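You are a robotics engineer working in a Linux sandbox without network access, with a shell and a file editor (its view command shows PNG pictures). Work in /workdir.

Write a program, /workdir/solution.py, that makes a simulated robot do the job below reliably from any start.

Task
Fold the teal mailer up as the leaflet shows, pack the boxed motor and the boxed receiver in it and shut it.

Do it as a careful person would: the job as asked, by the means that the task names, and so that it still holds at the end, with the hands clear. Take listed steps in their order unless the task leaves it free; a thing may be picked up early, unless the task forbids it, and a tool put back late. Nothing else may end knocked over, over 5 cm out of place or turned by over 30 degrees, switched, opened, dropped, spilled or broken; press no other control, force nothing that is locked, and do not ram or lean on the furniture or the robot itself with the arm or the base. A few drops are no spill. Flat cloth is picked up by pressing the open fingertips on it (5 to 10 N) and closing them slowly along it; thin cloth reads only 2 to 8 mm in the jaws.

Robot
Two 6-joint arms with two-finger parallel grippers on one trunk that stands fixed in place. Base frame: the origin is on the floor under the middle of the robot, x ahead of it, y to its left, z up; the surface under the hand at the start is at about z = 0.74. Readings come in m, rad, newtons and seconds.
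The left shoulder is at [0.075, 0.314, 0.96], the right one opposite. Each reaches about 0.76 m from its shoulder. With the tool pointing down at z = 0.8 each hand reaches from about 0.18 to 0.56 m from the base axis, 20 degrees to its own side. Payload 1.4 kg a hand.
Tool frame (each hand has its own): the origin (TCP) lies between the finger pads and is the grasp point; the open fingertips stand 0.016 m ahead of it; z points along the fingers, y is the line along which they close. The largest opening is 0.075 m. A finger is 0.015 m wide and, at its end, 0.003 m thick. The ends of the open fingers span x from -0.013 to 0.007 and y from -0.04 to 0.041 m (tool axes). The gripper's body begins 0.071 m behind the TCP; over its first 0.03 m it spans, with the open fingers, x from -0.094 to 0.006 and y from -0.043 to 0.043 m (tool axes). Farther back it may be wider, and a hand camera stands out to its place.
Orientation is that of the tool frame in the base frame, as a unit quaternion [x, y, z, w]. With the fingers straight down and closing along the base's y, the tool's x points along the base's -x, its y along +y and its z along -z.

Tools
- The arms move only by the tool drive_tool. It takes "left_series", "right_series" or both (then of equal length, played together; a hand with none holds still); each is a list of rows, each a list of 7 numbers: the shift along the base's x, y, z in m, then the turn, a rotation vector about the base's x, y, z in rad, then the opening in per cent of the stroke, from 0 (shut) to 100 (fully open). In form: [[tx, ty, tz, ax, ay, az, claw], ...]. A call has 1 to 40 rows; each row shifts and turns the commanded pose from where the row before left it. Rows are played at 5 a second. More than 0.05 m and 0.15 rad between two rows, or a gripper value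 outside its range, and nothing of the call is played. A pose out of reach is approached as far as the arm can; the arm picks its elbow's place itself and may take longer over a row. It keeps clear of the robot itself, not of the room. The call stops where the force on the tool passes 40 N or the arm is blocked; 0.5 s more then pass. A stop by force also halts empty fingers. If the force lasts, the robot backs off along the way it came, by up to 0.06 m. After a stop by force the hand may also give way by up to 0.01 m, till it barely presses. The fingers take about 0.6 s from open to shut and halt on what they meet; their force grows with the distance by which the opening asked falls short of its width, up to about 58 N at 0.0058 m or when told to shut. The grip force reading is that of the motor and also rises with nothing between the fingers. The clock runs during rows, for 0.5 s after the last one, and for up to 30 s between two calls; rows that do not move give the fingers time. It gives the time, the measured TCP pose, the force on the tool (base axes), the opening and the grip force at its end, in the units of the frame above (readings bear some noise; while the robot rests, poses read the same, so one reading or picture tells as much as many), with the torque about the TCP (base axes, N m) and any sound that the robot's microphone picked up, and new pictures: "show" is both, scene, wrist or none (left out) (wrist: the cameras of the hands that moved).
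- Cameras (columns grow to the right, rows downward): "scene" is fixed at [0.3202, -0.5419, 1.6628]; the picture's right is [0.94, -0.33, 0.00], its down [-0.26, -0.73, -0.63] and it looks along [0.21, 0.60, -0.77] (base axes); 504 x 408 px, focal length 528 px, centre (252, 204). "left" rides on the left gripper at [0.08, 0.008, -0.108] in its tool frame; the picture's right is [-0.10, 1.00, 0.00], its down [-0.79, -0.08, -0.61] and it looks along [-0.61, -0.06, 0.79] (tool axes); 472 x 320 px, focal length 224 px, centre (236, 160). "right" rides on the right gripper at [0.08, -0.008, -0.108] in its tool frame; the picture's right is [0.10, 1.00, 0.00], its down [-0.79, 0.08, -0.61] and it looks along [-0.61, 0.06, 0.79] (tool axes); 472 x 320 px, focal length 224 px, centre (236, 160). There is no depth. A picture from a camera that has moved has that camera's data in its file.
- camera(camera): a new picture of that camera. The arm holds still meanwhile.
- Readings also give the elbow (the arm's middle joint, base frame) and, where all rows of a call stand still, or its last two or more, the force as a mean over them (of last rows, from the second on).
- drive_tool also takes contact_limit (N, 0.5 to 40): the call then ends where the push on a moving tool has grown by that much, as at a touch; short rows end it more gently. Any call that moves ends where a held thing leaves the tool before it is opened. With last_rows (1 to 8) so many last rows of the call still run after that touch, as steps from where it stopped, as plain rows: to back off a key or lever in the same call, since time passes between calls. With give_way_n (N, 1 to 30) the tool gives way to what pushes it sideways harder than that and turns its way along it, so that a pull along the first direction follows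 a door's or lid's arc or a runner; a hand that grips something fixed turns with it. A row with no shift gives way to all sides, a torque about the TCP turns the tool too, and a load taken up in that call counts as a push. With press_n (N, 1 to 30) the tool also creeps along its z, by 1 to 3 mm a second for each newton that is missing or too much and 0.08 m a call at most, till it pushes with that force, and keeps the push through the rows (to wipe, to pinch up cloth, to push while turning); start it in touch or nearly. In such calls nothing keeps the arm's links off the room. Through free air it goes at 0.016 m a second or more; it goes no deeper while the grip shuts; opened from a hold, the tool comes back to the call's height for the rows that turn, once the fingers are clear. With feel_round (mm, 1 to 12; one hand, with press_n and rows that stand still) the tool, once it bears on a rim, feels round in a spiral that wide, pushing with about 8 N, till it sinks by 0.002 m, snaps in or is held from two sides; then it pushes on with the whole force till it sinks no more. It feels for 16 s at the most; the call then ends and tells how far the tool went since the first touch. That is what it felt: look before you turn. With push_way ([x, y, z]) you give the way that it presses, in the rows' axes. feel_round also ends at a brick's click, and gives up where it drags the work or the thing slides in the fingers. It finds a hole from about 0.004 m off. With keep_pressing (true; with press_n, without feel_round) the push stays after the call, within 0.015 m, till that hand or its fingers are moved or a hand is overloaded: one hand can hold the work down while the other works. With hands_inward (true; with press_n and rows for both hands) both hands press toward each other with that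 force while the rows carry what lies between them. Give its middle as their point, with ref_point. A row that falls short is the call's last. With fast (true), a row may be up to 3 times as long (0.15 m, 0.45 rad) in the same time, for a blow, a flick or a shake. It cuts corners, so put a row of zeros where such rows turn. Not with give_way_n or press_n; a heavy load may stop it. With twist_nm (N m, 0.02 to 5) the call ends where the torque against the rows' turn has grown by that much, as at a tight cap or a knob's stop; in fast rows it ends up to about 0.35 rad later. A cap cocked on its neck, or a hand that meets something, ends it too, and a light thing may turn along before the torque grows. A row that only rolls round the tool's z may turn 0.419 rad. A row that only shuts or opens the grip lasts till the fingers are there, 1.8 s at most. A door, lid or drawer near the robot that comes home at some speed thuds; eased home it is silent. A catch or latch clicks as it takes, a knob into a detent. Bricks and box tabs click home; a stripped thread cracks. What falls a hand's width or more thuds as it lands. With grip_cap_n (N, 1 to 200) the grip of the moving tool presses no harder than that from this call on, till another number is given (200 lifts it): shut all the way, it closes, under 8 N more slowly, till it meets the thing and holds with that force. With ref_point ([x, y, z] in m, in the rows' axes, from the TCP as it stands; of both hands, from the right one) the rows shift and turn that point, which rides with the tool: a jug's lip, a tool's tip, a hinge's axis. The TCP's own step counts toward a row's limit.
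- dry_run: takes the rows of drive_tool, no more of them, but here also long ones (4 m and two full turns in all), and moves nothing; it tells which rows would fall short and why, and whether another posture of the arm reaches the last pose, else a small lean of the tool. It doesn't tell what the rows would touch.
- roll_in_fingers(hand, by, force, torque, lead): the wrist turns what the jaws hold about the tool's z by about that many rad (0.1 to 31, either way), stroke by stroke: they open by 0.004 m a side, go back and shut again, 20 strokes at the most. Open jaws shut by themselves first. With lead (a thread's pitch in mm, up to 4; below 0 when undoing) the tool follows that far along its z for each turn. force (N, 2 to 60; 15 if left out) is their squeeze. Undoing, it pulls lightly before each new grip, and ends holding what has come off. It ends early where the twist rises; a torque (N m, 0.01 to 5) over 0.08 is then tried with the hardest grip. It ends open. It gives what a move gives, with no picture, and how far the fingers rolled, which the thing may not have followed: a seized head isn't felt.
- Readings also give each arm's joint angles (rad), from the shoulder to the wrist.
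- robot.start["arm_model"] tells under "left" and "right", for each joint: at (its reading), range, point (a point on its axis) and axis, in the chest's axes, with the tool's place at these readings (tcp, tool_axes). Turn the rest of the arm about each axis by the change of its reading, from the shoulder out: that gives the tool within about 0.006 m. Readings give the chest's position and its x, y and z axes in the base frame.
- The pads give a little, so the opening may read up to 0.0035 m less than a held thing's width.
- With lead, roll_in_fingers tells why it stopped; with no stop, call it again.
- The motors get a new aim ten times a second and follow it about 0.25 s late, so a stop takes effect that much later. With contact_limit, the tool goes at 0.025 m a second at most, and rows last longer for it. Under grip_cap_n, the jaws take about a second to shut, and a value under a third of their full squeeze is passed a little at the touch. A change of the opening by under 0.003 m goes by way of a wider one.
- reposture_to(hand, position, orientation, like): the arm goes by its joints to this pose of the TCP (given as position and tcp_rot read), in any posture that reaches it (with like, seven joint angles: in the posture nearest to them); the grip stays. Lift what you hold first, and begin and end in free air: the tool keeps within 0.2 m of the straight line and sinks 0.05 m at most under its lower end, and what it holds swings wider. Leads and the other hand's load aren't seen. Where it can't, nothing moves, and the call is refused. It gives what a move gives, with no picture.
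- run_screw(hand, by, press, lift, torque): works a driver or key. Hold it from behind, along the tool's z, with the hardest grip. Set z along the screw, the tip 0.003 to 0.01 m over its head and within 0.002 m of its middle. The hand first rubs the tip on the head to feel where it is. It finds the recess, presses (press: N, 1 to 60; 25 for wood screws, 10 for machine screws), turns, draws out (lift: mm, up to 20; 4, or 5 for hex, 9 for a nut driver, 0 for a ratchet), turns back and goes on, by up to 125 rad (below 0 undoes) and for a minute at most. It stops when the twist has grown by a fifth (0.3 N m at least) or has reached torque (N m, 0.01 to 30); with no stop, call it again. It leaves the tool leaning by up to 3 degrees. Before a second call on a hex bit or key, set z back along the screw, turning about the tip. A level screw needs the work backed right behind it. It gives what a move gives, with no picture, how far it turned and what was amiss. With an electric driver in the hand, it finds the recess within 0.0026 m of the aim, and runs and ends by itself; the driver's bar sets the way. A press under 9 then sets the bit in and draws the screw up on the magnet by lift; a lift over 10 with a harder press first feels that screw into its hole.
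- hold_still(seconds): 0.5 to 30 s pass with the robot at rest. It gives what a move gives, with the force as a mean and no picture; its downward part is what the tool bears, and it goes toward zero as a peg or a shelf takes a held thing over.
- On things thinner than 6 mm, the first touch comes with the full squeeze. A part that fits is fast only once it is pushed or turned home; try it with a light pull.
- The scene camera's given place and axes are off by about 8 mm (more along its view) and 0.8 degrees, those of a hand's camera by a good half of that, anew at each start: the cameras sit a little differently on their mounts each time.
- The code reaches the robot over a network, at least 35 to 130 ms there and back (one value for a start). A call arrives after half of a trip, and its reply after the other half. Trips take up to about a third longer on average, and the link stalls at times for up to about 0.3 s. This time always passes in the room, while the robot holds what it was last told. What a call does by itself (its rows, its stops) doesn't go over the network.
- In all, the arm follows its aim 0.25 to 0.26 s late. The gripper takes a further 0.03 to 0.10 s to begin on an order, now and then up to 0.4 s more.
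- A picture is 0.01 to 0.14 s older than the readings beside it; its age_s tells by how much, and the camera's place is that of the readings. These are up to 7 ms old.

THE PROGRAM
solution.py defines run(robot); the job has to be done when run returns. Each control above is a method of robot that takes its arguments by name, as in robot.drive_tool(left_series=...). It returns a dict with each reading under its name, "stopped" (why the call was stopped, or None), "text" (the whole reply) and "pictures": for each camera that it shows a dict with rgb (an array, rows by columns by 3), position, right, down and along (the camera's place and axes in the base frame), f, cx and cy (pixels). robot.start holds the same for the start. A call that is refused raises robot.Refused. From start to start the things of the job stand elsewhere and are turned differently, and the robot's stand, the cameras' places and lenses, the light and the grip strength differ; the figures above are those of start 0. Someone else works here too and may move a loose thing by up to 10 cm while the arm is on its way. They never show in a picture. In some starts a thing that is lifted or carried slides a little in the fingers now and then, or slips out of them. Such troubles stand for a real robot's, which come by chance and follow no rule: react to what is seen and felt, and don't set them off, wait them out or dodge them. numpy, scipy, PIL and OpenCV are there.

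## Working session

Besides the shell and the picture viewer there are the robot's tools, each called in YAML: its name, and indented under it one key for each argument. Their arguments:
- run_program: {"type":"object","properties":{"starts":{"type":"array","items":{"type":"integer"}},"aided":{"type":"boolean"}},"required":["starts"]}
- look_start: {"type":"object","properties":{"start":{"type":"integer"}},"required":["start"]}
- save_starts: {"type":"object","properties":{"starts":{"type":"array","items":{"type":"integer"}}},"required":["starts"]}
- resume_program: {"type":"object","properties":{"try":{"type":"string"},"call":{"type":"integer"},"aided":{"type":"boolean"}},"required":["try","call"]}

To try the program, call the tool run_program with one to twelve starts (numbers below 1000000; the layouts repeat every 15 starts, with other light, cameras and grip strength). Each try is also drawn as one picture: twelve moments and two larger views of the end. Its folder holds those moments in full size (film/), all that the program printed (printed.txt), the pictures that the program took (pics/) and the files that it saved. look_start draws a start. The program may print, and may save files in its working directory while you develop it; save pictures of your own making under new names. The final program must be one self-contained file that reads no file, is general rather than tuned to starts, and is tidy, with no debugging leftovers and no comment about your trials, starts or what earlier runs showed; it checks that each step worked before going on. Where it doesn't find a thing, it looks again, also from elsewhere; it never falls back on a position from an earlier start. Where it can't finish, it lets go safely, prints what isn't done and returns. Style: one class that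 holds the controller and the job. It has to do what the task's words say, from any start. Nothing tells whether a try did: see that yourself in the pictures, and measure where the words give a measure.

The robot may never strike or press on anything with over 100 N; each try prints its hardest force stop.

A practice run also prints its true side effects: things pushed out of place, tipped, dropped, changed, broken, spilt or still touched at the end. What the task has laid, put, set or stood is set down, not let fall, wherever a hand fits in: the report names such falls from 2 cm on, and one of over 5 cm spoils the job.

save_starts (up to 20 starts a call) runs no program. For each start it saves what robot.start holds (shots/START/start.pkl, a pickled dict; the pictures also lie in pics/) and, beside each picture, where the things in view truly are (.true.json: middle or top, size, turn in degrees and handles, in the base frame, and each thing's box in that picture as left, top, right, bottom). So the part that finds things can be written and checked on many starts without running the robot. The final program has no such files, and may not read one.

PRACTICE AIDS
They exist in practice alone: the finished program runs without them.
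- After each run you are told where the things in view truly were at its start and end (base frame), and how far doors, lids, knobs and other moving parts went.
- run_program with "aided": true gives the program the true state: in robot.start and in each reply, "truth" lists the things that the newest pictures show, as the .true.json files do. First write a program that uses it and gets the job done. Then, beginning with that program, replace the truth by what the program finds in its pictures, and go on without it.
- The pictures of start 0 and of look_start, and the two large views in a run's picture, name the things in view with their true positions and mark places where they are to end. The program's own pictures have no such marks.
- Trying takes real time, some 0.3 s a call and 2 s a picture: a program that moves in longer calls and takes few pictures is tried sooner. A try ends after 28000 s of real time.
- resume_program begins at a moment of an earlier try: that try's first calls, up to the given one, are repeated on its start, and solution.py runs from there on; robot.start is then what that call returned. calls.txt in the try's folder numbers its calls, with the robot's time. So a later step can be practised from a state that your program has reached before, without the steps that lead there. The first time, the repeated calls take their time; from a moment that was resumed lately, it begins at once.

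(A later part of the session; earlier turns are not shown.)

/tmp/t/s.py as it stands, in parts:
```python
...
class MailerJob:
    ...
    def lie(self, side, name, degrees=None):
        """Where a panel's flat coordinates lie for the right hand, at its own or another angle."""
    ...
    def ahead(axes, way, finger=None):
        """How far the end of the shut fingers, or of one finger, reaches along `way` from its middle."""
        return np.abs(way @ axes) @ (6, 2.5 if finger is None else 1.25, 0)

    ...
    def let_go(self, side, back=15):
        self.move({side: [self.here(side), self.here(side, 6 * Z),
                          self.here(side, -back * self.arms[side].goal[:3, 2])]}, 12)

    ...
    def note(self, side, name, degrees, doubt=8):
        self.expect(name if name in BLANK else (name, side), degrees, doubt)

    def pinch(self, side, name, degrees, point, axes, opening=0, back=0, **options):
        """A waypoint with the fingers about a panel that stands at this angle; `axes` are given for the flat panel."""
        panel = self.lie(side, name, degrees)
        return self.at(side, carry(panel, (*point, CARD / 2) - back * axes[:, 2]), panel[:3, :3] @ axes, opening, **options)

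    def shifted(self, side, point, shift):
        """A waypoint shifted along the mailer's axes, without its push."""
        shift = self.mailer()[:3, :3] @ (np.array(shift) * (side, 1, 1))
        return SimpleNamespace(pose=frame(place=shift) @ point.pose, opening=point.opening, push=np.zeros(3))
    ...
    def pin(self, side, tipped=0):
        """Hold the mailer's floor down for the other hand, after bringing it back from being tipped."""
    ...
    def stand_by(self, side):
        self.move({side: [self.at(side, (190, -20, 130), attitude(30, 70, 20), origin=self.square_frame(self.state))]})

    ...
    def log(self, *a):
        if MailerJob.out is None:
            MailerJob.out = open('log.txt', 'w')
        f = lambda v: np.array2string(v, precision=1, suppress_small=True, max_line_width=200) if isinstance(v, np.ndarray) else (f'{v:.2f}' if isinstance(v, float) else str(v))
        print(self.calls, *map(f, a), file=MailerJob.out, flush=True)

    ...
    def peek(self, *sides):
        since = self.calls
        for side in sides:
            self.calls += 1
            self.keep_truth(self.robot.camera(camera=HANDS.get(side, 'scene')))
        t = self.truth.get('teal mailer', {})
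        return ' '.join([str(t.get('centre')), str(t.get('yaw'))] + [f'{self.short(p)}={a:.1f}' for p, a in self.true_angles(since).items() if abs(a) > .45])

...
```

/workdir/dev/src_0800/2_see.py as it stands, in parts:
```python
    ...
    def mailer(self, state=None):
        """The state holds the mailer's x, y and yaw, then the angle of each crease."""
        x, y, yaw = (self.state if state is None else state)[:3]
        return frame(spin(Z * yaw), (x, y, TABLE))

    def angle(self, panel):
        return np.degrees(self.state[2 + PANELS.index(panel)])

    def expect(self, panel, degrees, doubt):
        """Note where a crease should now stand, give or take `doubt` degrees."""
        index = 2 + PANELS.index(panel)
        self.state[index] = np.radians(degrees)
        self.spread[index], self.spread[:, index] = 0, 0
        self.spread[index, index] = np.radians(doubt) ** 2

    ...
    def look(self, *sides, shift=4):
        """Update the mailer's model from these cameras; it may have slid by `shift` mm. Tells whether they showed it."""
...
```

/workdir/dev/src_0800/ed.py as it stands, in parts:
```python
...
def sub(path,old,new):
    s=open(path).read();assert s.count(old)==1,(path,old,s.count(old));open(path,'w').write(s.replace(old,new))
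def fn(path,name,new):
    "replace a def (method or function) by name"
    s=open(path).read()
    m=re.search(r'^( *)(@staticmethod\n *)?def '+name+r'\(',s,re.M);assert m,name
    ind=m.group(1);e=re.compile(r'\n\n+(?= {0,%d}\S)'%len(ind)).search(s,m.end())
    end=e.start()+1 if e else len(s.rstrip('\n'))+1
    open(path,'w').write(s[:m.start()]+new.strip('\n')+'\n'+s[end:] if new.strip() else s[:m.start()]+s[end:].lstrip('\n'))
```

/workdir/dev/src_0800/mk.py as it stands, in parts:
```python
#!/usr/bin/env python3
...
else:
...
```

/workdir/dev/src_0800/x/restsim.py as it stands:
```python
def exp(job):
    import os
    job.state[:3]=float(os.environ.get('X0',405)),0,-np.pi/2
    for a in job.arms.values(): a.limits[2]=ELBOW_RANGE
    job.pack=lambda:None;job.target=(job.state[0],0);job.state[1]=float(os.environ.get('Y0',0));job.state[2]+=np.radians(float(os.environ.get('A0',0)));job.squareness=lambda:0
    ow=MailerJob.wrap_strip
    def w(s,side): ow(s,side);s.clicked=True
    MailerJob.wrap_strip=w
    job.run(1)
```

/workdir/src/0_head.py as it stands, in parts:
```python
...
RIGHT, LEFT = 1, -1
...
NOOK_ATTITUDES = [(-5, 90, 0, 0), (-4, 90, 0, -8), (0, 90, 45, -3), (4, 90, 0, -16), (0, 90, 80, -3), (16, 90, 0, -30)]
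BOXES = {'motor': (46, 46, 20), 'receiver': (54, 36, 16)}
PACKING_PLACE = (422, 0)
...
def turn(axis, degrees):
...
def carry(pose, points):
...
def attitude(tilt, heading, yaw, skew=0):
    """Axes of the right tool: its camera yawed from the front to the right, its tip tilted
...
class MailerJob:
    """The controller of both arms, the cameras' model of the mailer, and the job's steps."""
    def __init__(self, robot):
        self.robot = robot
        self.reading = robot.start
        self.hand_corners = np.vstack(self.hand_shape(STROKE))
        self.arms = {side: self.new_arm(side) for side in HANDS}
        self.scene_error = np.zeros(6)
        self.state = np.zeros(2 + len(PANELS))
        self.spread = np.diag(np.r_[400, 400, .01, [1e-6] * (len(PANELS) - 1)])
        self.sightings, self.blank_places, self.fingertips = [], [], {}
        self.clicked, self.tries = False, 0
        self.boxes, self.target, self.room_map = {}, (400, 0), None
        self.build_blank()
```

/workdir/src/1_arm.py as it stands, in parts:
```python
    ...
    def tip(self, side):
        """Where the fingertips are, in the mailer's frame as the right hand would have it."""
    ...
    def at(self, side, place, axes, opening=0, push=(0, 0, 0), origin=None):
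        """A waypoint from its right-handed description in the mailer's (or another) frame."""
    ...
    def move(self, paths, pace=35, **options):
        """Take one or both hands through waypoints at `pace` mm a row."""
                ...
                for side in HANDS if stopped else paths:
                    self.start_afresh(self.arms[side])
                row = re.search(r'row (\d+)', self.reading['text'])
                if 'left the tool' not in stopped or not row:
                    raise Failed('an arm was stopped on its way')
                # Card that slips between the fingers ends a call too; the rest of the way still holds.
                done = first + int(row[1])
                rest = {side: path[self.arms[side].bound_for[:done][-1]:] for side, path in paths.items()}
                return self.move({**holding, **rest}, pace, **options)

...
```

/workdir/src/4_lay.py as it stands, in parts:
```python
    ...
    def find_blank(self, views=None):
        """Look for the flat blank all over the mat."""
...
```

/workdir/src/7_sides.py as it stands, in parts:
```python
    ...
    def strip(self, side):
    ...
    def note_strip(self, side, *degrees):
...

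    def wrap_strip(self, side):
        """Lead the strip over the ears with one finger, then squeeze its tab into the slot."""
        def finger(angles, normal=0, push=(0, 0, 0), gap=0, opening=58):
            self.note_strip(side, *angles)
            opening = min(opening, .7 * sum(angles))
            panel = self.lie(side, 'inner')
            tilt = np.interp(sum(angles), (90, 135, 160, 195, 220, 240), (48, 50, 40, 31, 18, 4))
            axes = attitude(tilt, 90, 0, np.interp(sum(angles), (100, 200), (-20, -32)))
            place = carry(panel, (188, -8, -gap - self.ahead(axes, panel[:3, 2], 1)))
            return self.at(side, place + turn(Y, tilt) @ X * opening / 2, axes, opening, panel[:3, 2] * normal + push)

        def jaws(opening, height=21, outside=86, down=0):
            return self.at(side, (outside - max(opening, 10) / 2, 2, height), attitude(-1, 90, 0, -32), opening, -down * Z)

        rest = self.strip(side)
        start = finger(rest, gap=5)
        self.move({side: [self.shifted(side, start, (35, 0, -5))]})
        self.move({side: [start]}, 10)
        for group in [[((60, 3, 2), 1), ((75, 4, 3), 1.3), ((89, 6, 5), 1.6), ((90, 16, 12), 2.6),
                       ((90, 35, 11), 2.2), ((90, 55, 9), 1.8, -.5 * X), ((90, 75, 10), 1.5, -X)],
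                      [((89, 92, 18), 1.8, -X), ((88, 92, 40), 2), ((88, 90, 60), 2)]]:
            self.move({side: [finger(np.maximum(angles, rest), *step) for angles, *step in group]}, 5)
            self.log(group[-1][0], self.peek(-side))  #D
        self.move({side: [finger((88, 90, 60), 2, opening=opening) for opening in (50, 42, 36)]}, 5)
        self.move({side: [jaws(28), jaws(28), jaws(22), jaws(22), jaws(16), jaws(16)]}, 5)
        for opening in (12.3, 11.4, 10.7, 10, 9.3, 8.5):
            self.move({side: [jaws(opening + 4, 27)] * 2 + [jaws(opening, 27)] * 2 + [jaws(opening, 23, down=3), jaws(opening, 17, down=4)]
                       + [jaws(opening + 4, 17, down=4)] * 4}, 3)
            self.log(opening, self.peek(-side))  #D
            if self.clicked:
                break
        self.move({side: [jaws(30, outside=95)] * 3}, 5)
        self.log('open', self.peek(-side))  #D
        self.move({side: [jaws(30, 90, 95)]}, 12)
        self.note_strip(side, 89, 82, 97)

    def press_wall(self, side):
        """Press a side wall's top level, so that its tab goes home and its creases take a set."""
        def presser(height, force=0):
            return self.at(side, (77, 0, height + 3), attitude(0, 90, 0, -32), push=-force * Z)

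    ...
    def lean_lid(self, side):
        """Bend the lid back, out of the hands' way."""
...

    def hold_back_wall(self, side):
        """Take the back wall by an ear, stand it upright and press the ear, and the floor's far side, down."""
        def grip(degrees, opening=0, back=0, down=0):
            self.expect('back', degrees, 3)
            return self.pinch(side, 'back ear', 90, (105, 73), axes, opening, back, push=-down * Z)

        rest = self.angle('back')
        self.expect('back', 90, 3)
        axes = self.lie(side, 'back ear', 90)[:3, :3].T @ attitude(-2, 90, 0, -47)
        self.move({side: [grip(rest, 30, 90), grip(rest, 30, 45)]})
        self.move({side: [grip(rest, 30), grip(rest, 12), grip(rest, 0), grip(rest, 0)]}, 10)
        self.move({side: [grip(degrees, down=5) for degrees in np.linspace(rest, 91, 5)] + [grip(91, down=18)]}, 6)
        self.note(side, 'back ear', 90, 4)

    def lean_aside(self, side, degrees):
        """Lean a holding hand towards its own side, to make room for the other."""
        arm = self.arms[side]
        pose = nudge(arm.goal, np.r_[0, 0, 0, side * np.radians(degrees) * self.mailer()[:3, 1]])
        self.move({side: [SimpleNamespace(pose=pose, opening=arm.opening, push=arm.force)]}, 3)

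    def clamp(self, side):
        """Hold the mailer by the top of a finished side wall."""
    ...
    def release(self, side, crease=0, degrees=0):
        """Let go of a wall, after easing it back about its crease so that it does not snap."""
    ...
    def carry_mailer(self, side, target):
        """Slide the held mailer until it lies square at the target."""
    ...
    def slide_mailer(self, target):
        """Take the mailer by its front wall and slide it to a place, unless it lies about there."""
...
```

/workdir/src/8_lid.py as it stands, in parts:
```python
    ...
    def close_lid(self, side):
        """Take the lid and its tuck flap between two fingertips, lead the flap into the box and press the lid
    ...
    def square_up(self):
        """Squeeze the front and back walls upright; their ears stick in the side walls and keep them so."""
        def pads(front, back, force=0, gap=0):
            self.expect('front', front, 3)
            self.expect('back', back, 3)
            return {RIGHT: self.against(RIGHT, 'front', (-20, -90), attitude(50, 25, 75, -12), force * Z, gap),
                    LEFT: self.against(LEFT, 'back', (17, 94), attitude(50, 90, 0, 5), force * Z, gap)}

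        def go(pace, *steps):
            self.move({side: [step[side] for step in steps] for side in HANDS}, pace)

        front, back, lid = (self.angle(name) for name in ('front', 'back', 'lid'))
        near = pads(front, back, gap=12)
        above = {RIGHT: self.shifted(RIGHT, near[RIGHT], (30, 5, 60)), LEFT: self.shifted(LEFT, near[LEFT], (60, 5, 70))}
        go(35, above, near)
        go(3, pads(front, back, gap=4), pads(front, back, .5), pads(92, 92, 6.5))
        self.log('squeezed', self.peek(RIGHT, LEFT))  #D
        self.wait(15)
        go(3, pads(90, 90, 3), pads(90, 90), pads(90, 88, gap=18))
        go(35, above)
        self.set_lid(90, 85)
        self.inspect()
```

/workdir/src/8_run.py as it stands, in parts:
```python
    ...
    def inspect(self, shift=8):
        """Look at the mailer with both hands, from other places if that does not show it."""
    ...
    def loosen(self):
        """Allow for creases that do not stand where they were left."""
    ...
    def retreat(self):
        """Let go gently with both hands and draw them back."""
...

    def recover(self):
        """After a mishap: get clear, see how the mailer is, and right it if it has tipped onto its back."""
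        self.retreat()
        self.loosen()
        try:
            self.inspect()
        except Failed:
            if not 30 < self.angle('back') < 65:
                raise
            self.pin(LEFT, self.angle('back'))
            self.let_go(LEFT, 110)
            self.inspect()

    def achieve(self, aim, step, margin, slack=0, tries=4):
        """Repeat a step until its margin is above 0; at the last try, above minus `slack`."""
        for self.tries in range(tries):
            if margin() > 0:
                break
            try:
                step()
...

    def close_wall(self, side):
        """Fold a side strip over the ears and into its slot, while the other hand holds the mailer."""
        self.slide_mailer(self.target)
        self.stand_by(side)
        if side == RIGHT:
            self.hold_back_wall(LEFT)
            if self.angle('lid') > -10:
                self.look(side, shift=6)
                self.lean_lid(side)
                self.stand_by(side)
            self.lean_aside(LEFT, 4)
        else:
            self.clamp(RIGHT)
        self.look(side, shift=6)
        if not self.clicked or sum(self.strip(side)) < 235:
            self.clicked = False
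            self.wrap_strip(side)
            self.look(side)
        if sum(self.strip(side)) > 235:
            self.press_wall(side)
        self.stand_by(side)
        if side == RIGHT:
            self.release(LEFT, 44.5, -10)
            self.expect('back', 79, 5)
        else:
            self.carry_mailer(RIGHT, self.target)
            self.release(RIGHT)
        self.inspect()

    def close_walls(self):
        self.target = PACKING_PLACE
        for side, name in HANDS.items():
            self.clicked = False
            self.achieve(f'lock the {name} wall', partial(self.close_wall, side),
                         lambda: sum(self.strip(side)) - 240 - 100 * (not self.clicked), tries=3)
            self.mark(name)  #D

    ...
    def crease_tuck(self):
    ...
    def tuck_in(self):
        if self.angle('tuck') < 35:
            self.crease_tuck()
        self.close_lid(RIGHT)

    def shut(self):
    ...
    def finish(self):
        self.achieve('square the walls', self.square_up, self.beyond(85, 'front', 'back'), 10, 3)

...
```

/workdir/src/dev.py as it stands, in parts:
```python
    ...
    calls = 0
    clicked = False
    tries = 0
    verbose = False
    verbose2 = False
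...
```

```bash
cd /workdir/src; python3 - <<'E'
from ed import *
sub('1_arm.py',"return self.move({**holding, **rest}, pace, **options)","return self.move({**holding, **rest}, pace)")
fn('7_sides.py','wrap_strip','''    def wrap_strip(self, side):
        """Lead the strip over the ears and down into the mailer with one finger."""
        def finger(angles, normal=0, push=(0, 0, 0), gap=0, opening=58):
            self.note_strip(side, *angles)
            opening = min(opening, .7 * sum(angles))
            panel = self.lie(side, 'inner')
            tilt = np.interp(sum(angles), (90, 135, 160, 195, 220, 240), (48, 50, 40, 31, 18, 4))
            axes = attitude(tilt, 90, 0, np.interp(sum(angles), (100, 200), (-20, -32)))
            place = carry(panel, (188, -8, -gap - self.ahead(axes, panel[:3, 2], 1)))
            return self.at(side, place + turn(Y, tilt) @ X * opening / 2, axes, opening, panel[:3, 2] * normal + push)

        rest = np.minimum(self.strip(side), (89, 75, 35))
        start = finger(rest, gap=5)
        self.move({side: [self.shifted(side, start, (35, 0, np.interp(sum(rest), (50, 170), (-5, 55))))]})
        self.move({side: [start]}, 10)
        for group in [[((60, 3, 2), 1), ((75, 4, 3), 1.3), ((89, 6, 5), 1.6), ((90, 16, 12), 2.6),
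                       ((90, 35, 11), 2.2), ((90, 55, 9), 1.8, -.5 * X), ((90, 75, 10), 1.5, -X)],
                      [((89, 92, 18), 1.8, -X), ((88, 92, 40), 2), ((88, 90, 60), 2)]]:
            self.move({side: [finger(np.maximum(angles, rest), *step) for angles, *step in group]}, 5)
            self.log(group[-1][0], self.peek(-side))  #D
        self.move({side: [finger((88, 90, 60), 2, opening=opening) for opening in (50, 42, 36)]}, 5)

    def seat_tab(self, side):
        """Squeeze the folded wall lightly and stroke down it, until its tab clicks into the slot."""
        def jaws(opening, height=24, down=0, outside=87.4):
            return self.at(side, (outside - max(opening, 12.5) / 2, 2, height), attitude(-4, 90, 0, -32), opening, -down * Z)

        self.move({side: [jaws(opening) for opening in (28, 28, 22, 22, 18, 18)]}, 5)
        for opening, squeeze, down in TAB_STROKES:
            self.move({side: [jaws(18, 29)] * 2 + [jaws(opening, 29)] * 3}, 4, grip_cap_n=squeeze)
            self.move({side: [jaws(opening, 21, .6 * down), jaws(opening, 13, down)]}, 2)
            self.log('stroked', opening, squeeze, down, self.tip(side), self.arms[side].width, self.clicked, self.peek(-side))  #D
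            height = max(self.tip(side)[2], 13)
            self.move({side: [jaws(opening, height, 2)] + [jaws(18, height, 2)] * 3}, 4)
            if self.clicked:
                break
        self.move({side: [jaws(30, outside=97)] * 3}, 5, grip_cap_n=200)
        self.log('open', self.peek(-side))  #D
        self.move({side: [jaws(30, 90, outside=97)]}, 12)
        self.note_strip(side, 89, 82, 97)
''')
fn('7_sides.py','hold_back_wall','''    def hold_back_wall(self, side):
        """Take the back wall by an ear, stand it upright and press the ear, and the floor's far side, down."""
        def grip(degrees, opening=0, back=0, down=0):
            self.expect('back', degrees, 3)
            return self.pinch(side, 'back ear', 83, (105, 74), axes, opening, back, push=-down * Z)

        rest = self.angle('back')
        self.expect('back', 90, 3)
        axes = self.lie(side, 'back ear', 90)[:3, :3].T @ attitude(-1.5, 90, 0, -50)
        self.move({side: [grip(rest, 30, 90), grip(rest, 30, 45)]})
        self.move({side: [grip(rest, 30), grip(rest, 12), grip(rest, 0), grip(rest, 0)]}, 10)
        self.move({side: [grip(degrees, down=5) for degrees in np.linspace(rest, 91, 5)] + [grip(91, down=16)]}, 6)
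        self.note(side, 'back ear', 85, 4)
''')
fn('7_sides.py','lean_aside','')
fn('8_run.py','close_wall','''    def close_wall(self, side):
        """Fold a side strip over the ears and into its slot, while the other hand holds the mailer."""
        self.slide_mailer(self.target)
        self.stand_by(side)
        if side == RIGHT:
            self.hold_back_wall(LEFT)
            if self.angle('lid') > -10:
                self.look(side, shift=6)
                self.lean_lid(side)
        else:
            self.clamp(RIGHT)
        self.clicked &= sum(self.strip(side)) > 235
        for _ in range(4):
            if self.clicked:
                break
            self.stand_by(side)
            self.look(side, shift=6)
            self.wrap_strip(side)
            self.seat_tab(side)
        self.look(side)
        self.press_wall(side)
        self.stand_by(side)
        if side == RIGHT:
            self.release(LEFT, 44.5, -10)
            self.expect('back', 79, 5)
        else:
            self.carry_mailer(RIGHT, self.target)
            self.release(RIGHT)
        self.inspect()
''')
sub('0_head.py',"BOXES = {","# Strokes down a folded wall: opening, most squeeze, downward force.\nTAB_STROKES = [(4, 4, 10), (4, 6, 14), (13, 200, 5), (12, 200, 5), (11, 200, 5), (10, 200, 5), (4, 9, 19)]\nBOXES = {")
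fn('8_run.py','recover','''    def recover(self):
        """After a mishap: get clear, see how the mailer is, and right it if it has tipped onto its back."""
        self.retreat()
        if max(map(self.angle, ('front', 'back'))) < 5:
            with suppress(Failed):
                self.find_blank()
        loose = self.angle('back') > 30 and not self.locked
        if loose:
            self.expect('back', 44, 8)
        self.loosen()
        try:
            self.inspect()
        except Failed:
            if not loose:
                raise
            self.pin(LEFT, self.angle('back'))
            self.let_go(LEFT, 110)
            self.inspect()
''')
E
grep -n "def look" -A32 2_see.py; grep -n "def locate" -A30 2_see.py; cat ed.py
```

```text
335:    def look(self, *sides, shift=4):
336-        """Update the mailer's model from these cameras; it may have slid by `shift` mm. Tells whether they showed it."""
337-        since = self.calls  #D
338-        views = [self.take(side) for side in sides]
339-        spread = self.spread + np.diag(np.r_[shift, shift, shift / 150, [.01] * (len(PANELS) - 1)] ** 2)
340-        true = self.true_angles(since)  #D
341-        self.save_look(views, spread, true)  #D
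342-        fit = self.locate(views, self.state, spread)
343-        if self.closing() > 60:
344-            ajar = self.state.copy()
345-            ajar[[2 + PANELS.index('lid'), 2 + PANELS.index('tuck')]] = np.radians((40, 55))
346-            fit = max(fit, self.locate(views, ajar, spread), key=lambda each: each.score)
347-        self.report(views, fit, true)  #D
348-        if fit.share > .55:
349-            self.state, self.spread = fit.state, fit.spread
350-            for view, twist in zip(views, fit.twists):
351-                if view.side:
352-                    self.arms[view.side].local = twist
353-        for arm in self.arms.values():
354-            arm.goal = self.true_pose(arm, arm.wanted)
355-        self.require(fit.share > .25 or fit.sought.sum() < 100, 'the mailer is not as it should be')
356-        return fit.share > .55
357-
299:    def locate(self, views, state, spread):
300-        """Fit the model; try other angles for creases in doubt, and other places if it fits badly."""
301-        def better(start, loosened=(), doubts=()):
302-            loose = (best.prior[1] if best else spread).copy()
303-            for index, doubt in zip(loosened, doubts):
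304-                loose[index], loose[:, index], loose[index, index] = 0, 0, doubt ** 2
305-            fit = self.fit(views, start, loose)
306-            fit.score, fit.prior = self.support(views, fit.state), (start, loose)
307-            fit = best if best and best.score > fit.score - 2 else fit
308-            for view, twist in zip(views, fit.twists):
309-                view.twist = twist
310-            return fit
311-
312-        best = None
313-        best = better(state)
314-        for thorough in (False, True):
315-            if best.share < .62:
316-                place = self.slide_onto_teal(views, best.state)[:3]
317-                best = better(np.r_[place, best.prior[0][3:]], (0, 1, 2), (10, 10, .08))
318-            for carrier in range(1, len(PANELS)):
319-                index, missing = 2 + carrier, (best.sought - best.found)[self.rides_on[:, carrier]].sum()
320-                if spread[index, index] > .08 ** 2 or thorough and missing > .2 * best.sought.sum():
321-                    angles = state[index] + np.radians(np.r_[-150:-30:6, -30:30:3, 30:151:6])
322-                    angles = angles[(angles > -.8) & (angles < 2.8)]
323-                    trials = np.tile(best.state, (len(angles), 1))
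324-                    trials[:, index] = angles
325-                    angle = max(trials, key=lambda trial: self.support(views, trial, carrier)
326-                                - min(15 * abs(trial[index] - state[index]), 14))[index]
327-                    if abs(angle - best.state[index]) > .04:
328-                        start = np.r_[best.state[:3], best.prior[0][3:]]
329-                        start[index] = angle
import re
def sub(path,old,new):
    s=open(path).read();assert s.count(old)==1,(path,old,s.count(old));open(path,'w').write(s.replace(old,new))
def fn(path,name,new):
    "replace a def (method or function) by name"
    s=open(path).read()
    m=re.search(r'^( *)(@staticmethod\n *)?def '+name+r'\(',s,re.M);assert m,name
    ind=m.group(1);e=re.compile(r'\n\n+(?= {0,%d}\S)'%len(ind)).search(s,m.end())
    end=e.start()+1 if e else len(s.rstrip('\n'))+1
    open(path,'w').write(s[:m.start()]+new.strip('\n')+'\n'+s[end:] if new.strip() else s[:m.start()]+s[end:].lstrip('\n'))
```

```bash
cd /workdir/src; python3 - <<'E'
from ed import *
sub('0_head.py',"self.clicked, self.tries = False, 0","self.clicked, self.locked, self.tries = False, set(), 0")
sub('8_run.py',"""        self.clicked &= sum(self.strip(side)) > 235
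        for _ in range(4):
            if self.clicked:
                break
            self.stand_by(side)
            self.look(side, shift=6)
            self.wrap_strip(side)
            self.seat_tab(side)
        self.look(side)
        self.press_wall(side)
""","""        self.clicked &= sum(self.strip(side)) > 235
        for _ in range(4):
            if self.clicked:
                break
            self.stand_by(side)
            self.look(side, shift=6)
            self.wrap_strip(side)
            self.seat_tab(side)
        self.look(side)
        self.press_wall(side)
        if self.clicked:
            self.locked.add(side)
""")
sub('8_run.py',"lambda: sum(self.strip(side)) - 240 - 100 * (not self.clicked), tries=3)","lambda: sum(self.strip(side)) - 240 - 100 * (side not in self.locked), tries=3)")
sub('x/restsim.py',"ow=MailerJob.wrap_strip","ow=MailerJob.seat_tab")
sub('x/restsim.py',"MailerJob.wrap_strip=w","MailerJob.seat_tab=w")
sub('dev.py',"    clicked = False\n","    clicked = False\n    locked = set()\n")
E
./mk.py restsim.py 096_start15 s1; cd ../dev; timeout 500 python3 sim.py 2>&1 | cut -c1-190 | tail -50
```

```text
resume runs/096_start15 103
114 ['begin_back_wall:1924', 'start_back_wall:1423', 'hold:1342'] lBODY 153 J3 1.80
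115 ['begin_back_wall:1924', 'start_back_wall:1423', 'hold:1343'] lBODY 170 J3 1.74
121 ['begin_back_wall:1924', 'start_back_wall:1432', 'let_go:1346'] lBODY 158 J3 1.77
122 ['achieve:1892', 'raise_back_wall:1445', 'hold:1342'] lBODY 153 J3 1.79
123 ['achieve:1892', 'raise_back_wall:1445', 'hold:1343'] lBODY 170 J3 1.74
126 ['raise_walls:1928', 'achieve:1892', 'raise_back_wall:1448'] GAP 8@36/37
128 ['raise_walls:1928', 'achieve:1892', 'raise_back_wall:1451'] GAP 12@0/15 r:tuck-1@11/15s21
130 ['achieve:1892', 'raise_back_wall:1457', 'let_go:1346'] lBODY 155 J3 1.78
131 ['raise_walls:1928', 'achieve:1892', 'raise_back_wall:1458'] lBODY 168 J3 1.84
134 ['raise_walls:1930', 'achieve:1892', 'raise_front_wall:1470'] rBODY 145 J3 2.41
135 ['raise_walls:1930', 'achieve:1892', 'raise_front_wall:1472'] rBODY 151 J3 2.39
136 ['raise_walls:1930', 'achieve:1892', 'raise_front_wall:1474'] l:back-1@0/14s14 l:lid1@0/14s76 l:tuck4@0/14s76 l:Lw1@0/14s76
137 ['raise_walls:1930', 'achieve:1892', 'raise_front_wall:1476'] rBODY 183 J3 2.31
139 ['raise_walls:1930', 'achieve:1892', 'raise_front_wall:1480'] rBODY 166 J3 2.40
141 ['achieve:1892', 'crease_front_wall:1492', 'hold:1342'] l:lid4@5/6s76
143 ['raise_walls:1931', 'achieve:1892', 'crease_front_wall:1493'] rBODY 173 J3 2.61
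147 ['achieve:1892', 'crease_front_wall:1500', 'let_go:1346'] l:lid1@0/16s76
165 ['achieve:1892', 'fold_ears:1547', 'release:1688'] l:front-1@2/6s21
185 ['achieve:1892', 'fold_ears:1547', 'release:1688'] r:front-1@3/6s21
193 ['lift_strips:1940', 'achieve:1892', 'lift_strip:1583'] l:back-1@1/16s13 l:lid-1@0/16s76 l:tuck-1@0/16s76
194 ['achieve:1892', 'lift_strip:1584', 'pin:1532'] l:tuck-1@11/13s102 l:lid-1@9/13s54 l:Lw-1@12/13s86
197 ['lift_strips:1940', 'achieve:1892', 'lift_strip:1587'] r:Ri-1@7/11s13
199 ['achieve:1892', 'lift_strip:1591', 'let_go:1346'] l:lid2@2/18s63 l:Lw6@2/18s76
206 ['lift_strips:1940', 'achieve:1892', 'lift_strip:1583'] r:back-1@1/16s13 r:lid-1@0/16s82 r:tuck3@0/16s84
207 ['achieve:1892', 'lift_strip:1584', 'pin:1532'] r:tuck-1@11/13s102 r:lid-1@9/13s54 r:Rw-1@12/13s84
210 ['lift_strips:1940', 'achieve:1892', 'lift_strip:1587'] l:Li-1@7/11s13
212 ['achieve:1892', 'lift_strip:1591', 'let_go:1346'] r:lid2@0/18s63
218 ['achieve:1892', 'close_wall:1950', 'lean_lid:1655'] r:tuck1@8/9s16
221 ['achieve:1892', 'close_wall:1950', 'lean_lid:1658'] r:tuck-1@3/10s21
251 ['close_wall:1960', 'w:2243', 'seat_tab:1632'] r:Ri0@0/8s14
258 ['achieve:1892', 'close_wall:1967', 'release:1688'] l:Lbe2@0/6s14
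263 ['achieve:1892', 'close_wall:1952', 'clamp:1681'] r:Ro0@2/6s14 r:Rt1@2/6s33 r:Ri-1@2/6s21
293 ['close_wall:1960', 'w:2243', 'seat_tab:1632'] l:Li0@0/8s14
301 ['achieve:1892', 'close_wall:1971', 'release:1688'] r:Ro-1@2/6s21 r:Rt2@3/6s33 r:Ri1@0/6s21
315 ['achieve:1892', 'crease_wing:1992', 'release:1688'] l:front4@1/6s33
329 ['achieve:1892', 'crease_wing:1992', 'release:1688'] r:front4@0/6s33
339 ['crease_tuck:2000', 'fold_tuck:1760', 'release:1688'] r:front4@2/6s33
340 ['crease_tuck:2000', 'fold_tuck:1760', 'release:1689'] AIMGAP 17@2/7
344 ['achieve:1892', 'crease_tuck:2000', 'fold_tuck:1765'] lJ3 0.09
371 ['achieve:1892', 'square_up:1826', 'go:1821'] lJ4 0.11 rBODY 171 J3 2.53
372 ['achieve:1892', 'square_up:1827', 'go:1821'] rBODY 174 J3 2.44
374 ['achieve:1892', 'square_up:1830', 'go:1821'] rBODY 171 J3 2.47
375 ['achieve:1892', 'square_up:1831', 'go:1821'] rBODY 180 J3 2.53
376 ['square_up:1833', 'inspect:1845', 'travel:368'] lJ4 0.11
ok t=663
```

```bash
cd /workdir; L(){ sed 's/  */ /g; s/\[ /[/g; s/ \]/]/g; s/ [RL][fb]e=[^ ]*//g; s/ [RL][oti]=[^ ]*//g; s/; the commanded.*one//' runs/106_start$1/log.txt | sed -n "/MARK $2/,\$p" | cut -c1-170; }; L 44 wings; L 32 wings | grep -v steer
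```

```text
460 MARK wings t=1001
464 LOOK [-1] 0.67/136 [428.2 -3.4] -88.1 d [-0.1 -3.] front=79~3(80) back=81(79) lid=-21 Rw=87(86) Lw=95
466 l [49.7 110.9 156.3] e [1.7 0.4 1.6] F [-0.7 0.5 -1.5] w17 stopped in row 11 (left hand): the held thing left the tool
468 tuck pinched 3.90 [0.426, 0.0, 0.741] -88.0 front=79.5 back=79.0 lid=-23.9 tuck=32.5 Rw=85.8 Lw=94.0
475 tuck most [0.424, 0.0, 0.742] -88.0 back=79.0 lid=-17.9 tuck=98.0 Rw=85.8 Lw=94.0
483 LOOK [1, -1] 0.67/323 [402. -2.4] -88.2 d [-26.2 1.] front=78 back=81 lid=-6(-3) tuck=62(58) Rw=87(86) Lw=95(94)
483 TRY fold the tuck flap 0 margin 11.9
483 MARK s7 t=1067
486 LOOK [1] 0.70/166 [396. -0.5] -85.9 d [-6. 1.8] front=78 back=81(79) lid=-6(-2) tuck=62(58) Rw=87(86) Lw=95(94)
490 steer 1 [-2.4 -3.4 3.1] [0. 0. 0.] [0.391, -0.003, 0.742] -85.0 back=79.2 lid=22.8 tuck=71.6 Rw=85.7 Lw=93.9
492 steer 1 [-2.7 2.3 1.7] [-1.7 -2.3 2.2] [0.391, -0.003, 0.741] -85.0 back=79.3 lid=30.3 tuck=82.9 Rw=85.7 Lw=93.9
494 steer 1 [-2.4 1.8 3.] [-3.6 -0.7 3.4] [0.391, -0.003, 0.741] -85.0 back=79.3 lid=32.3 tuck=85.8 Rw=85.7 Lw=93.9
496 steer 1 [-2.9 -0.2 -0.4] [-5.3 0.5 5.5] [0.391, -0.003, 0.741] -85.0 front=79.3 back=79.4 lid=48.6 tuck=85.9 Rw=87.3 Lw=93.9
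498 steer 1 [-4. -0.1 2.9] [0. 0. 0.] [0.392, -0.003, 0.741] -84.0 front=79.3 back=79.5 lid=59.0 tuck=87.1 Rw=87.7 Lw=93.9
498 steer -1 [0.2 1.9 4.2] [0. 0. 0.] 
500 steer 1 [-3.5 0.1 0.3] [-2.8 -0.1 2.] [0.392, -0.003, 0.741] -84.0 front=79.3 back=79.5 lid=66.6 tuck=86.7 Rw=88.0 Lw=93.9
500 steer -1 [0.4 1.5 1.8] [0.2 1.3 2.9] 
502 steer 1 [-3. 0.2 1.7] [-5.2 -0. 2.2] [0.392, -0.002, 0.741] -84.0 front=79.3 back=79.5 lid=73.8 tuck=88.0 Rw=88.2 Lw=93.9
502 steer -1 [0.4 1.2 1.8] [0.5 2.4 4.2] 
504 steer 1 [0.1 -1.9 -1.9] [-7.3 0.1 3.4] [0.394, -0.002, 0.741] -84.0 front=79.3 back=79.5 lid=77.4 tuck=88.4 Rw=88.3 Lw=93.9
504 steer -1 [0.2 -0.4 0.8] [0.8 3.2 5.5] 
506 steer 1 [-1.6 -7.4 0.1] [0. 0. 0.] [0.393, -0.002, 0.741] -84.0 front=79.3 back=79.5 lid=78.0 tuck=81.5 Rw=88.3 Lw=93.9
508 steer 1 [-2.2 -8.5 0.8] [-1.1 -4.9 0.] [0.393, -0.002, 0.741] -84.0 front=79.3 back=79.5 lid=77.7 tuck=81.4 Rw=88.3 Lw=93.9
510 steer 1 [-9.3 5.6 14.6] [-2.2 -4.9 0.] [0.379, -0.01, 0.741] -85.0 front=79.3 back=79.5 lid=103.6 tuck=74.0 Rw=88.9 Lw=93.9
512 steer 1 [-6.8 5.3 9.9] [-5.1 -1.2 0.] [0.379, -0.01, 0.741] -85.0 front=79.3 back=79.5 lid=103.6 tuck=74.0 Rw=88.9 Lw=93.9
514 steer 1 [-8.3 3.5 6.1] [-4.9 2.1 0.] [0.379, -0.01, 0.741] -85.0 front=79.3 back=79.4 lid=103.8 tuck=73.8 Rw=88.9 Lw=93.9
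517 let go [0.38, -0.009, 0.741] -84.0 front=79.3 back=78.6 lid=104.5 tuck=73.0 Rw=88.9 Lw=93.9
522 LOOK [1, -1] 0.61/222 [387.4 -9.1] -85.3 d [-8.6 -8.5] front=98 back=80 lid=96(104) tuck=76~6 Rw=87(89) Lw=95(94)
522 TRY shut the lid 0 margin 9.8
522 MARK s8 t=1129
523 LEAN [1, -1] 2.55
526 squeezed [0.384, -0.01, 0.744] -82.0 front=82.3 back=79.1 lid=103.9 tuck=73.8 Lw=93.9
528 LEAN [1, -1] 5.10
532 LOOK [1, -1] 0.68/237 [381.7 -11.6] -81.3 d [-5.8 -2.6] front=95 back=88~3 lid=106~6 tuck=55~8 Rw=87(89) Lw=95(94)
532 TRY square the walls 0 margin 2.9
532 MARK s9 t=1190
535 END [0.377, -0.012, 0.741] -80.0 front=91.3 back=86.1 lid=96.7 tuck=82.3 Rw=88.9 Lw=93.8
584 MARK wings t=1071
588 LOOK [-1] 0.72/148 [418.1 1.1] -88.9 d [-2.2 -3.1] front=79(80) back=83(80) lid=-23 Rw=94(93) Lw=92
591 tuck pinched 7.20 [0.411, 0.009, 0.741] -88.0 front=79.7 back=80.0 lid=-25.8 tuck=25.7 Rw=92.6 Lw=91.5
598 tuck most [0.41, 0.008, 0.742] -88.0 back=80.0 lid=-19.5 tuck=97.9 Rw=92.6 Lw=91.5
606 LOOK [1, -1] 0.81/313 [395.1 5.5] -87.7 d [-22.9 4.4] front=79 back=81 lid=-4(-3) tuck=60(58) Rw=94(93) Lw=92(92)
606 TRY fold the tuck flap 0 margin 9.6
606 MARK s7 t=1139
609 LOOK [1] 0.90/146 [390.3 7.3] -85.8 d [-4.8 1.7] front=79 back=81(80) lid=-4(-2) tuck=59(57) Rw=94(93) Lw=92(92)
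640 let go [0.373, 0.005, 0.741] -85.0 front=79.8 back=78.7 lid=104.4 tuck=73.1 Rw=92.5 Lw=91.4
645 LOOK [1, -1] 0.68/269 [382.5 1.4] -85.2 d [-7.8 -5.8] front=79 back=80(79) lid=100~6(104) tuck=80~8 Rw=94(92) Lw=92(91)
645 TRY shut the lid 0 margin 13.5
645 MARK s8 t=1195
646 LEAN [1, -1] 6.17
647 LEAN [1, -1] 5.63
649 squeezed [0.373, 0.004, 0.744] -82.0 front=88.4 back=79.0 lid=103.9 tuck=74.0 Rw=92.5 Lw=91.4
651 LEAN [1, -1] 5.07
652 LEAN [1, -1] 2.57
655 LOOK [1, -1] 0.87/267 [379.1 -0.5] -80.3 d [-3.4 -2.] front=93 back=88(89) lid=102~4(93) tuck=62~5(86) Rw=94(92) Lw=92(91)
655 TRY square the walls 0 margin 2.6
655 MARK s9 t=1242
658 END [0.372, 0.005, 0.741] -80.0 front=91.3 back=89.2 lid=93.4 tuck=86.0 Rw=92.5 Lw=91.4
```

```bash
cd /workdir/src; python3 - <<'E'
from ed import *
sub('8_lid.py',"""        front, back, lid = (self.angle(name) for name in ('front', 'back', 'lid'))
        near""","""        front, back = (min(self.angle(name), 80) for name in ('front', 'back'))
        near""")
sub('8_run.py',"""            self.crease_tuck()
        self.close_lid(RIGHT)""","""            self.crease_tuck()
        self.slide_mailer(self.target)
        self.close_lid(RIGHT)""")
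sub('8_run.py',"""        self.achieve('square the walls',""","""        self.expect('back', min(self.angle('back'), 80), 3)
        self.achieve('square the walls',""")
E
./mk.py
```

```text
(no output)
```

run_program:
  starts: [45,46,47,48,49,51,52,53,54,56,57,58]
  aided: true

```text
start 45: the program ran to its end; ended at 1109 s after 487 calls; force stops 0; side effects: none; picture: runs/108_start45/film.png
truly, at the start (base frame, m): teal mailer middle [0.445, 0.081, 0.741], turned -65.0 degrees; boxed motor middle [0.509, 0.268, 0.75], turned 137.0 degrees; teal mailer inside top [0.449, 0.082, 0.743], turned -65.0 degrees; boxed receiver middle [0.626, -0.143, 0.748], turned 17.0 degrees; stubby aerial middle [0.368, 0.61, 0.761], turned -90.0 degrees; pink drone battery middle [0.37, 0.52, 0.753], turned -93.0 degrees; purple thumb nut middle [0.368, 0.663, 0.748], turned -90.0 degrees; red thumb nut middle [0.366, -0.403, 0.747], turned -90.0 degrees; red thumb nut middle [0.366, -0.455, 0.747], turned -90.0 degrees; guard post middle [0.44, -0.415, 0.784], turned -90.0 degrees; guard post middle [0.44, -0.46, 0.784], turned -90.0 degrees; guard post middle [0.44, -0.505, 0.784], turned -90.0 degrees; brass spacer block middle [0.366, -0.535, 0.746], turned -87.0 degrees; yellow push-on propeller middle [0.498, 0.508, 0.748], turned -39.0 degrees; red push-on propeller middle [0.498, 0.633, 0.748], turned -70.0 degrees; top plate middle [0.368, 0.825, 0.746], turned -88.0 degrees
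truly, at the end (base frame, m): teal mailer right wall top middle [0.408, -0.085, 0.799], turned to 89.1 degrees (shut 90.0, open 0.0); teal mailer left wall top middle [0.393, 0.074, 0.799], turned to 89.1 degrees (shut 90.0, open 0.0); teal mailer right lid wing middle [0.411, -0.077, 0.776], turned to 90.5 degrees (shut 90.0, open 0.0); teal mailer right outer wall middle [0.409, -0.089, 0.77], turned to 89.5 degrees (shut 90.0, open 0.0); teal mailer right inner wall middle [0.408, -0.081, 0.771], turned to 90.2 degrees (shut 90.0, open 0.0); teal mailer left lid wing middle [0.397, 0.066, 0.776], turned to 91.9 degrees (shut 90.0, open 0.0); teal mailer left outer wall middle [0.392, 0.078, 0.77], turned to 89.5 degrees (shut 90.0, open 0.0); teal mailer left inner wall middle [0.393, 0.071, 0.771], turned to 90.1 degrees (shut 90.0, open 0.0); teal mailer lid middle [0.403, -0.005, 0.796], turned to 93.4 degrees (shut 90.0, open 0.0); teal mailer back wall middle [0.445, -0.001, 0.77], turned to 89.2 degrees (shut 90.0, open 0.0); teal mailer front wall middle [0.357, -0.01, 0.77], turned to 91.3 degrees (shut 90.0, open 0.0); guard post middle [0.44, -0.415, 0.784], turned -90.0 degrees; red thumb nut middle [0.366, -0.403, 0.747], turned -90.0 degrees; red thumb nut middle [0.366, -0.455, 0.747], turned -90.0 degrees; leaflet middle [0.829, -0.096, 0.873], turned -82.0 degrees; pink drone battery middle [0.37, 0.52, 0.753], turned -93.0 degrees
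truly, parts that move: teal mailer left front ear turns from 90 (shut) to 0 (open) degrees: 0 at the start, -7 to 159.1 on the way, 89.4 at the end; teal mailer left inner wall turns from 90 (shut) to 0 (open) degrees: -0 at the start, -0 to 109.1 on the way, 90.1 at the end; teal mailer left wall top turns from 90 (shut) to 0 (open) degrees: -0 at the start, -0 to 91.4 on the way, 89.1 at the end; teal mailer left outer wall turns from 90 (shut) to 0 (open) degrees: 0 at the start, 0 to 91.2 on the way, 89.5 at the end; teal mailer left back ear turns from 90 (shut) to 0 (open) degrees: 0 at the start, 0 to 149.3 on the way, 89.3 at the end; teal mailer front wall turns from 90 (shut) to 0 (open) degrees: -0 at the start, -0 to 138.2 on the way, 91.3 at the end; teal mailer right front ear turns from 90 (shut) to 0 (open) degrees: -0 at the start, -7 to 160.4 on the way, 89.4 at the end; teal mailer back wall turns from 90 (shut) to 0 (open) degrees: -0 at the start, -0 to 98.8 on the way, 89.2 at the end

start 46: the program ran to its end; ended at 105 s after 82 calls; force stops 0; side effects: none; picture: runs/108_start46/film.png
truly, at the start (base frame, m): teal mailer middle [0.394, -0.004, 0.741], turned -110.0 degrees; boxed motor middle [0.531, 0.111, 0.75], turned 156.0 degrees; teal mailer inside top [0.398, -0.006, 0.743], turned -110.0 degrees; boxed receiver middle [0.397, -0.266, 0.748], turned -132.0 degrees; stubby aerial middle [0.318, 0.51, 0.761], turned -90.0 degrees; pink drone battery middle [0.32, 0.42, 0.753], turned -93.0 degrees; purple thumb nut middle [0.318, 0.563, 0.748], turned -90.0 degrees; red push-on propeller middle [0.448, 0.533, 0.748], turned -70.0 degrees; yellow push-on propeller middle [0.448, 0.408, 0.748], turned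 -39.0 degrees; teal mailer right inner wall middle [0.335, -0.169, 0.741], turned to -0.0 degrees (shut 90.0, open 0.0); teal mailer right wall top middle [0.346, -0.14, 0.741], turned to -0.0 degrees (shut 90.0, open 0.0); teal mailer right outer wall middle [0.356, -0.11, 0.741], turned to -0.0 degrees (shut 90.0, open 0.0); teal mailer right front ear middle [0.294, -0.074, 0.741], turned to -0.0 degrees (shut 90.0, open 0.0); teal mailer right back ear middle [0.428, -0.122, 0.741], turned to 0.0 degrees (shut 90.0, open 0.0); red push-on propeller middle [0.573, 0.545, 0.748], turned 23.0 degrees; yellow push-on propeller middle [0.574, 0.412, 0.748], turned -8.0 degrees
truly, at the end (base frame, m): teal mailer middle [0.395, -0.004, 0.742], turned -110.0 degrees; boxed motor middle [0.498, 0.285, 0.75], turned -104.0 degrees; teal mailer inside top [0.399, -0.005, 0.743], turned -110.0 degrees; boxed receiver middle [0.397, -0.266, 0.748], turned -132.0 degrees; teal mailer right inner wall middle [0.336, -0.168, 0.742], turned to -0.0 degrees (shut 90.0, open 0.0); teal mailer right wall top middle [0.346, -0.139, 0.742], turned to -0.0 degrees (shut 90.0, open 0.0); teal mailer left front ear middle [0.361, 0.114, 0.742], turned to 0.0 degrees (shut 90.0, open 0.0); teal mailer right outer wall middle [0.357, -0.109, 0.742], turned to 0.0 degrees (shut 90.0, open 0.0); teal mailer right front ear middle [0.294, -0.073, 0.742], turned to -0.0 degrees (shut 90.0, open 0.0); teal mailer right back ear middle [0.429, -0.121, 0.742], turned to 0.0 degrees (shut 90.0, open 0.0); teal mailer left inner wall middle [0.454, 0.161, 0.742], turned to -0.0 degrees (shut 90.0, open 0.0); teal mailer left wall top middle [0.443, 0.132, 0.742], turned to -0.0 degrees (shut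 90.0, open 0.0); teal mailer left outer wall middle [0.433, 0.102, 0.742], turned to -0.0 degrees (shut 90.0, open 0.0); teal mailer front wall middle [0.326, 0.021, 0.742], turned to 0.0 degrees (shut 90.0, open 0.0); pink drone battery middle [0.32, 0.42, 0.753], turned -93.0 degrees; teal mailer right lid wing middle [0.499, -0.139, 0.741], turned to 0.0 degrees (shut 90.0, open 0.0)
truly, parts that move: teal mailer right inner wall turns from 90 (shut) to 0 (open) degrees: -0 at the start, -0 to -0 on the way, -0 at the end; teal mailer right wall top turns from 90 (shut) to 0 (open) degrees: -0 at the start, -0 to -0 on the way, -0 at the end; teal mailer right outer wall turns from 90 (shut) to 0 (open) degrees: -0 at the start, -0 to -0 on the way, 0 at the end; teal mailer right front ear turns from 90 (shut) to 0 (open) degrees: -0 at the start, -0 to -0 on the way, -0 at the end; teal mailer right back ear turns from 90 (shut) to 0 (open) degrees: 0 at the start, 0 to 0 on the way, 0 at the end; teal mailer left front ear turns from 90 (shut) to 0 (open) degrees: -0 at the start, -0 to -0 on the way, 0 at the end; teal mailer left inner wall turns from 90 (shut) to 0 (open) degrees: -0 at the start, -0 to -0 on the way, -0 at the end; teal mailer left wall top turns from 90 (shut) to 0 (open) degrees: -0 at the start, -0 to -0 on the way, -0 at the end
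Not done: the motor is not where it was seen

start 47: the program ran to its end; ended at 871 s after 447 calls; force stops 0; side effects: ts post0 tipped; ts post0 was pushed out of place; picture: runs/108_start47/film.png
truly, at the start (base frame, m): teal mailer middle [0.474, 0.051, 0.741], turned -51.0 degrees; boxed motor middle [0.395, 0.311, 0.75], turned 159.0 degrees; teal mailer inside top [0.477, 0.054, 0.743], turned -51.0 degrees; boxed receiver middle [0.536, -0.211, 0.748], turned 97.0 degrees; red thumb nut middle [0.416, -0.405, 0.747], turned -90.0 degrees; brass spacer block middle [0.416, -0.485, 0.746], turned -87.0 degrees; red thumb nut middle [0.416, -0.353, 0.747], turned -90.0 degrees; guard post middle [0.49, -0.455, 0.784], turned -90.0 degrees; guard post middle [0.49, -0.41, 0.784], turned -90.0 degrees; guard post middle [0.49, -0.365, 0.784], turned -90.0 degrees; pink drone battery middle [0.42, 0.57, 0.753], turned -93.0 degrees; stubby aerial middle [0.418, 0.66, 0.761], turned -90.0 degrees; load cell middle [0.416, -0.646, 0.753], turned -90.0 degrees; purple thumb nut middle [0.418, 0.713, 0.748], turned -90.0 degrees; yellow push-on propeller middle [0.548, 0.558, 0.748], turned -39.0 degrees; teal mailer left inner wall middle [0.364, 0.187, 0.741], turned to -0.0 degrees (shut 90.0, open 0.0)
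truly, at the end (base frame, m): teal mailer middle [0.411, 0.004, 0.741], turned -89.0 degrees; boxed motor middle [0.41, 0.039, 0.753], turned -179.0 degrees; teal mailer inside top [0.415, 0.004, 0.743], turned -89.0 degrees; boxed receiver middle [0.471, -0.377, 0.762], turned 51.0 degrees; guard post middle [0.49, -0.41, 0.784], turned -89.0 degrees; guard post middle [0.49, -0.455, 0.784], turned -90.0 degrees; guard post middle [0.434, -0.398, 0.747], turned 163.0 degrees; red thumb nut middle [0.416, -0.353, 0.747], turned -90.0 degrees; red thumb nut middle [0.414, -0.405, 0.747], turned -90.0 degrees; teal mailer left lid wing middle [0.485, 0.097, 0.835], turned to -0.0 degrees (shut 90.0, open 0.0); teal mailer left wall top middle [0.41, 0.084, 0.799], turned to 88.3 degrees (shut 90.0, open 0.0); teal mailer left outer wall middle [0.41, 0.087, 0.77], turned to 89.4 degrees (shut 90.0, open 0.0); teal mailer left front ear middle [0.381, 0.083, 0.771], turned to 89.2 degrees (shut 90.0, open 0.0); brass spacer block middle [0.416, -0.485, 0.746], turned -87.0 degrees; teal mailer left inner wall middle [0.41, 0.08, 0.771], turned to 91.0 degrees (shut 90.0, open 0.0); guard ring middle [0.634, -0.417, 0.748], turned 0.0 degrees
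truly, parts that move: teal mailer left inner wall turns from 90 (shut) to 0 (open) degrees: -0 at the start, -0 to 107 on the way, 91 at the end; teal mailer left wall top turns from 90 (shut) to 0 (open) degrees: -0 at the start, -0 to 89.9 on the way, 88.3 at the end; teal mailer left outer wall turns from 90 (shut) to 0 (open) degrees: -0 at the start, -0 to 91.6 on the way, 89.4 at the end; teal mailer left front ear turns from 90 (shut) to 0 (open) degrees: -0 at the start, -5.2 to 158.1 on the way, 89.2 at the end; teal mailer left back ear turns from 90 (shut) to 0 (open) degrees: 0 at the start, 0 to 150.6 on the way, 89.2 at the end; teal mailer right front ear turns from 90 (shut) to 0 (open) degrees: -0 at the start, -5.2 to 158.2 on the way, 89.2 at the end; teal mailer front wall turns from 90 (shut) to 0 (open) degrees: 0 at the start, 0 to 137.3 on the way, 81.2 at the end; teal mailer left lid wing turns from 90 (shut) to 0 (open) degrees: 0 at the start, 0 to 0 on the way, -0 at the end
Not done: put the receiver in the mailer

start 48: the program ran to its end; ended at 1022 s after 457 calls; force stops 1, the hardest at 40 N; side effects: none; picture: runs/108_start48/film.png
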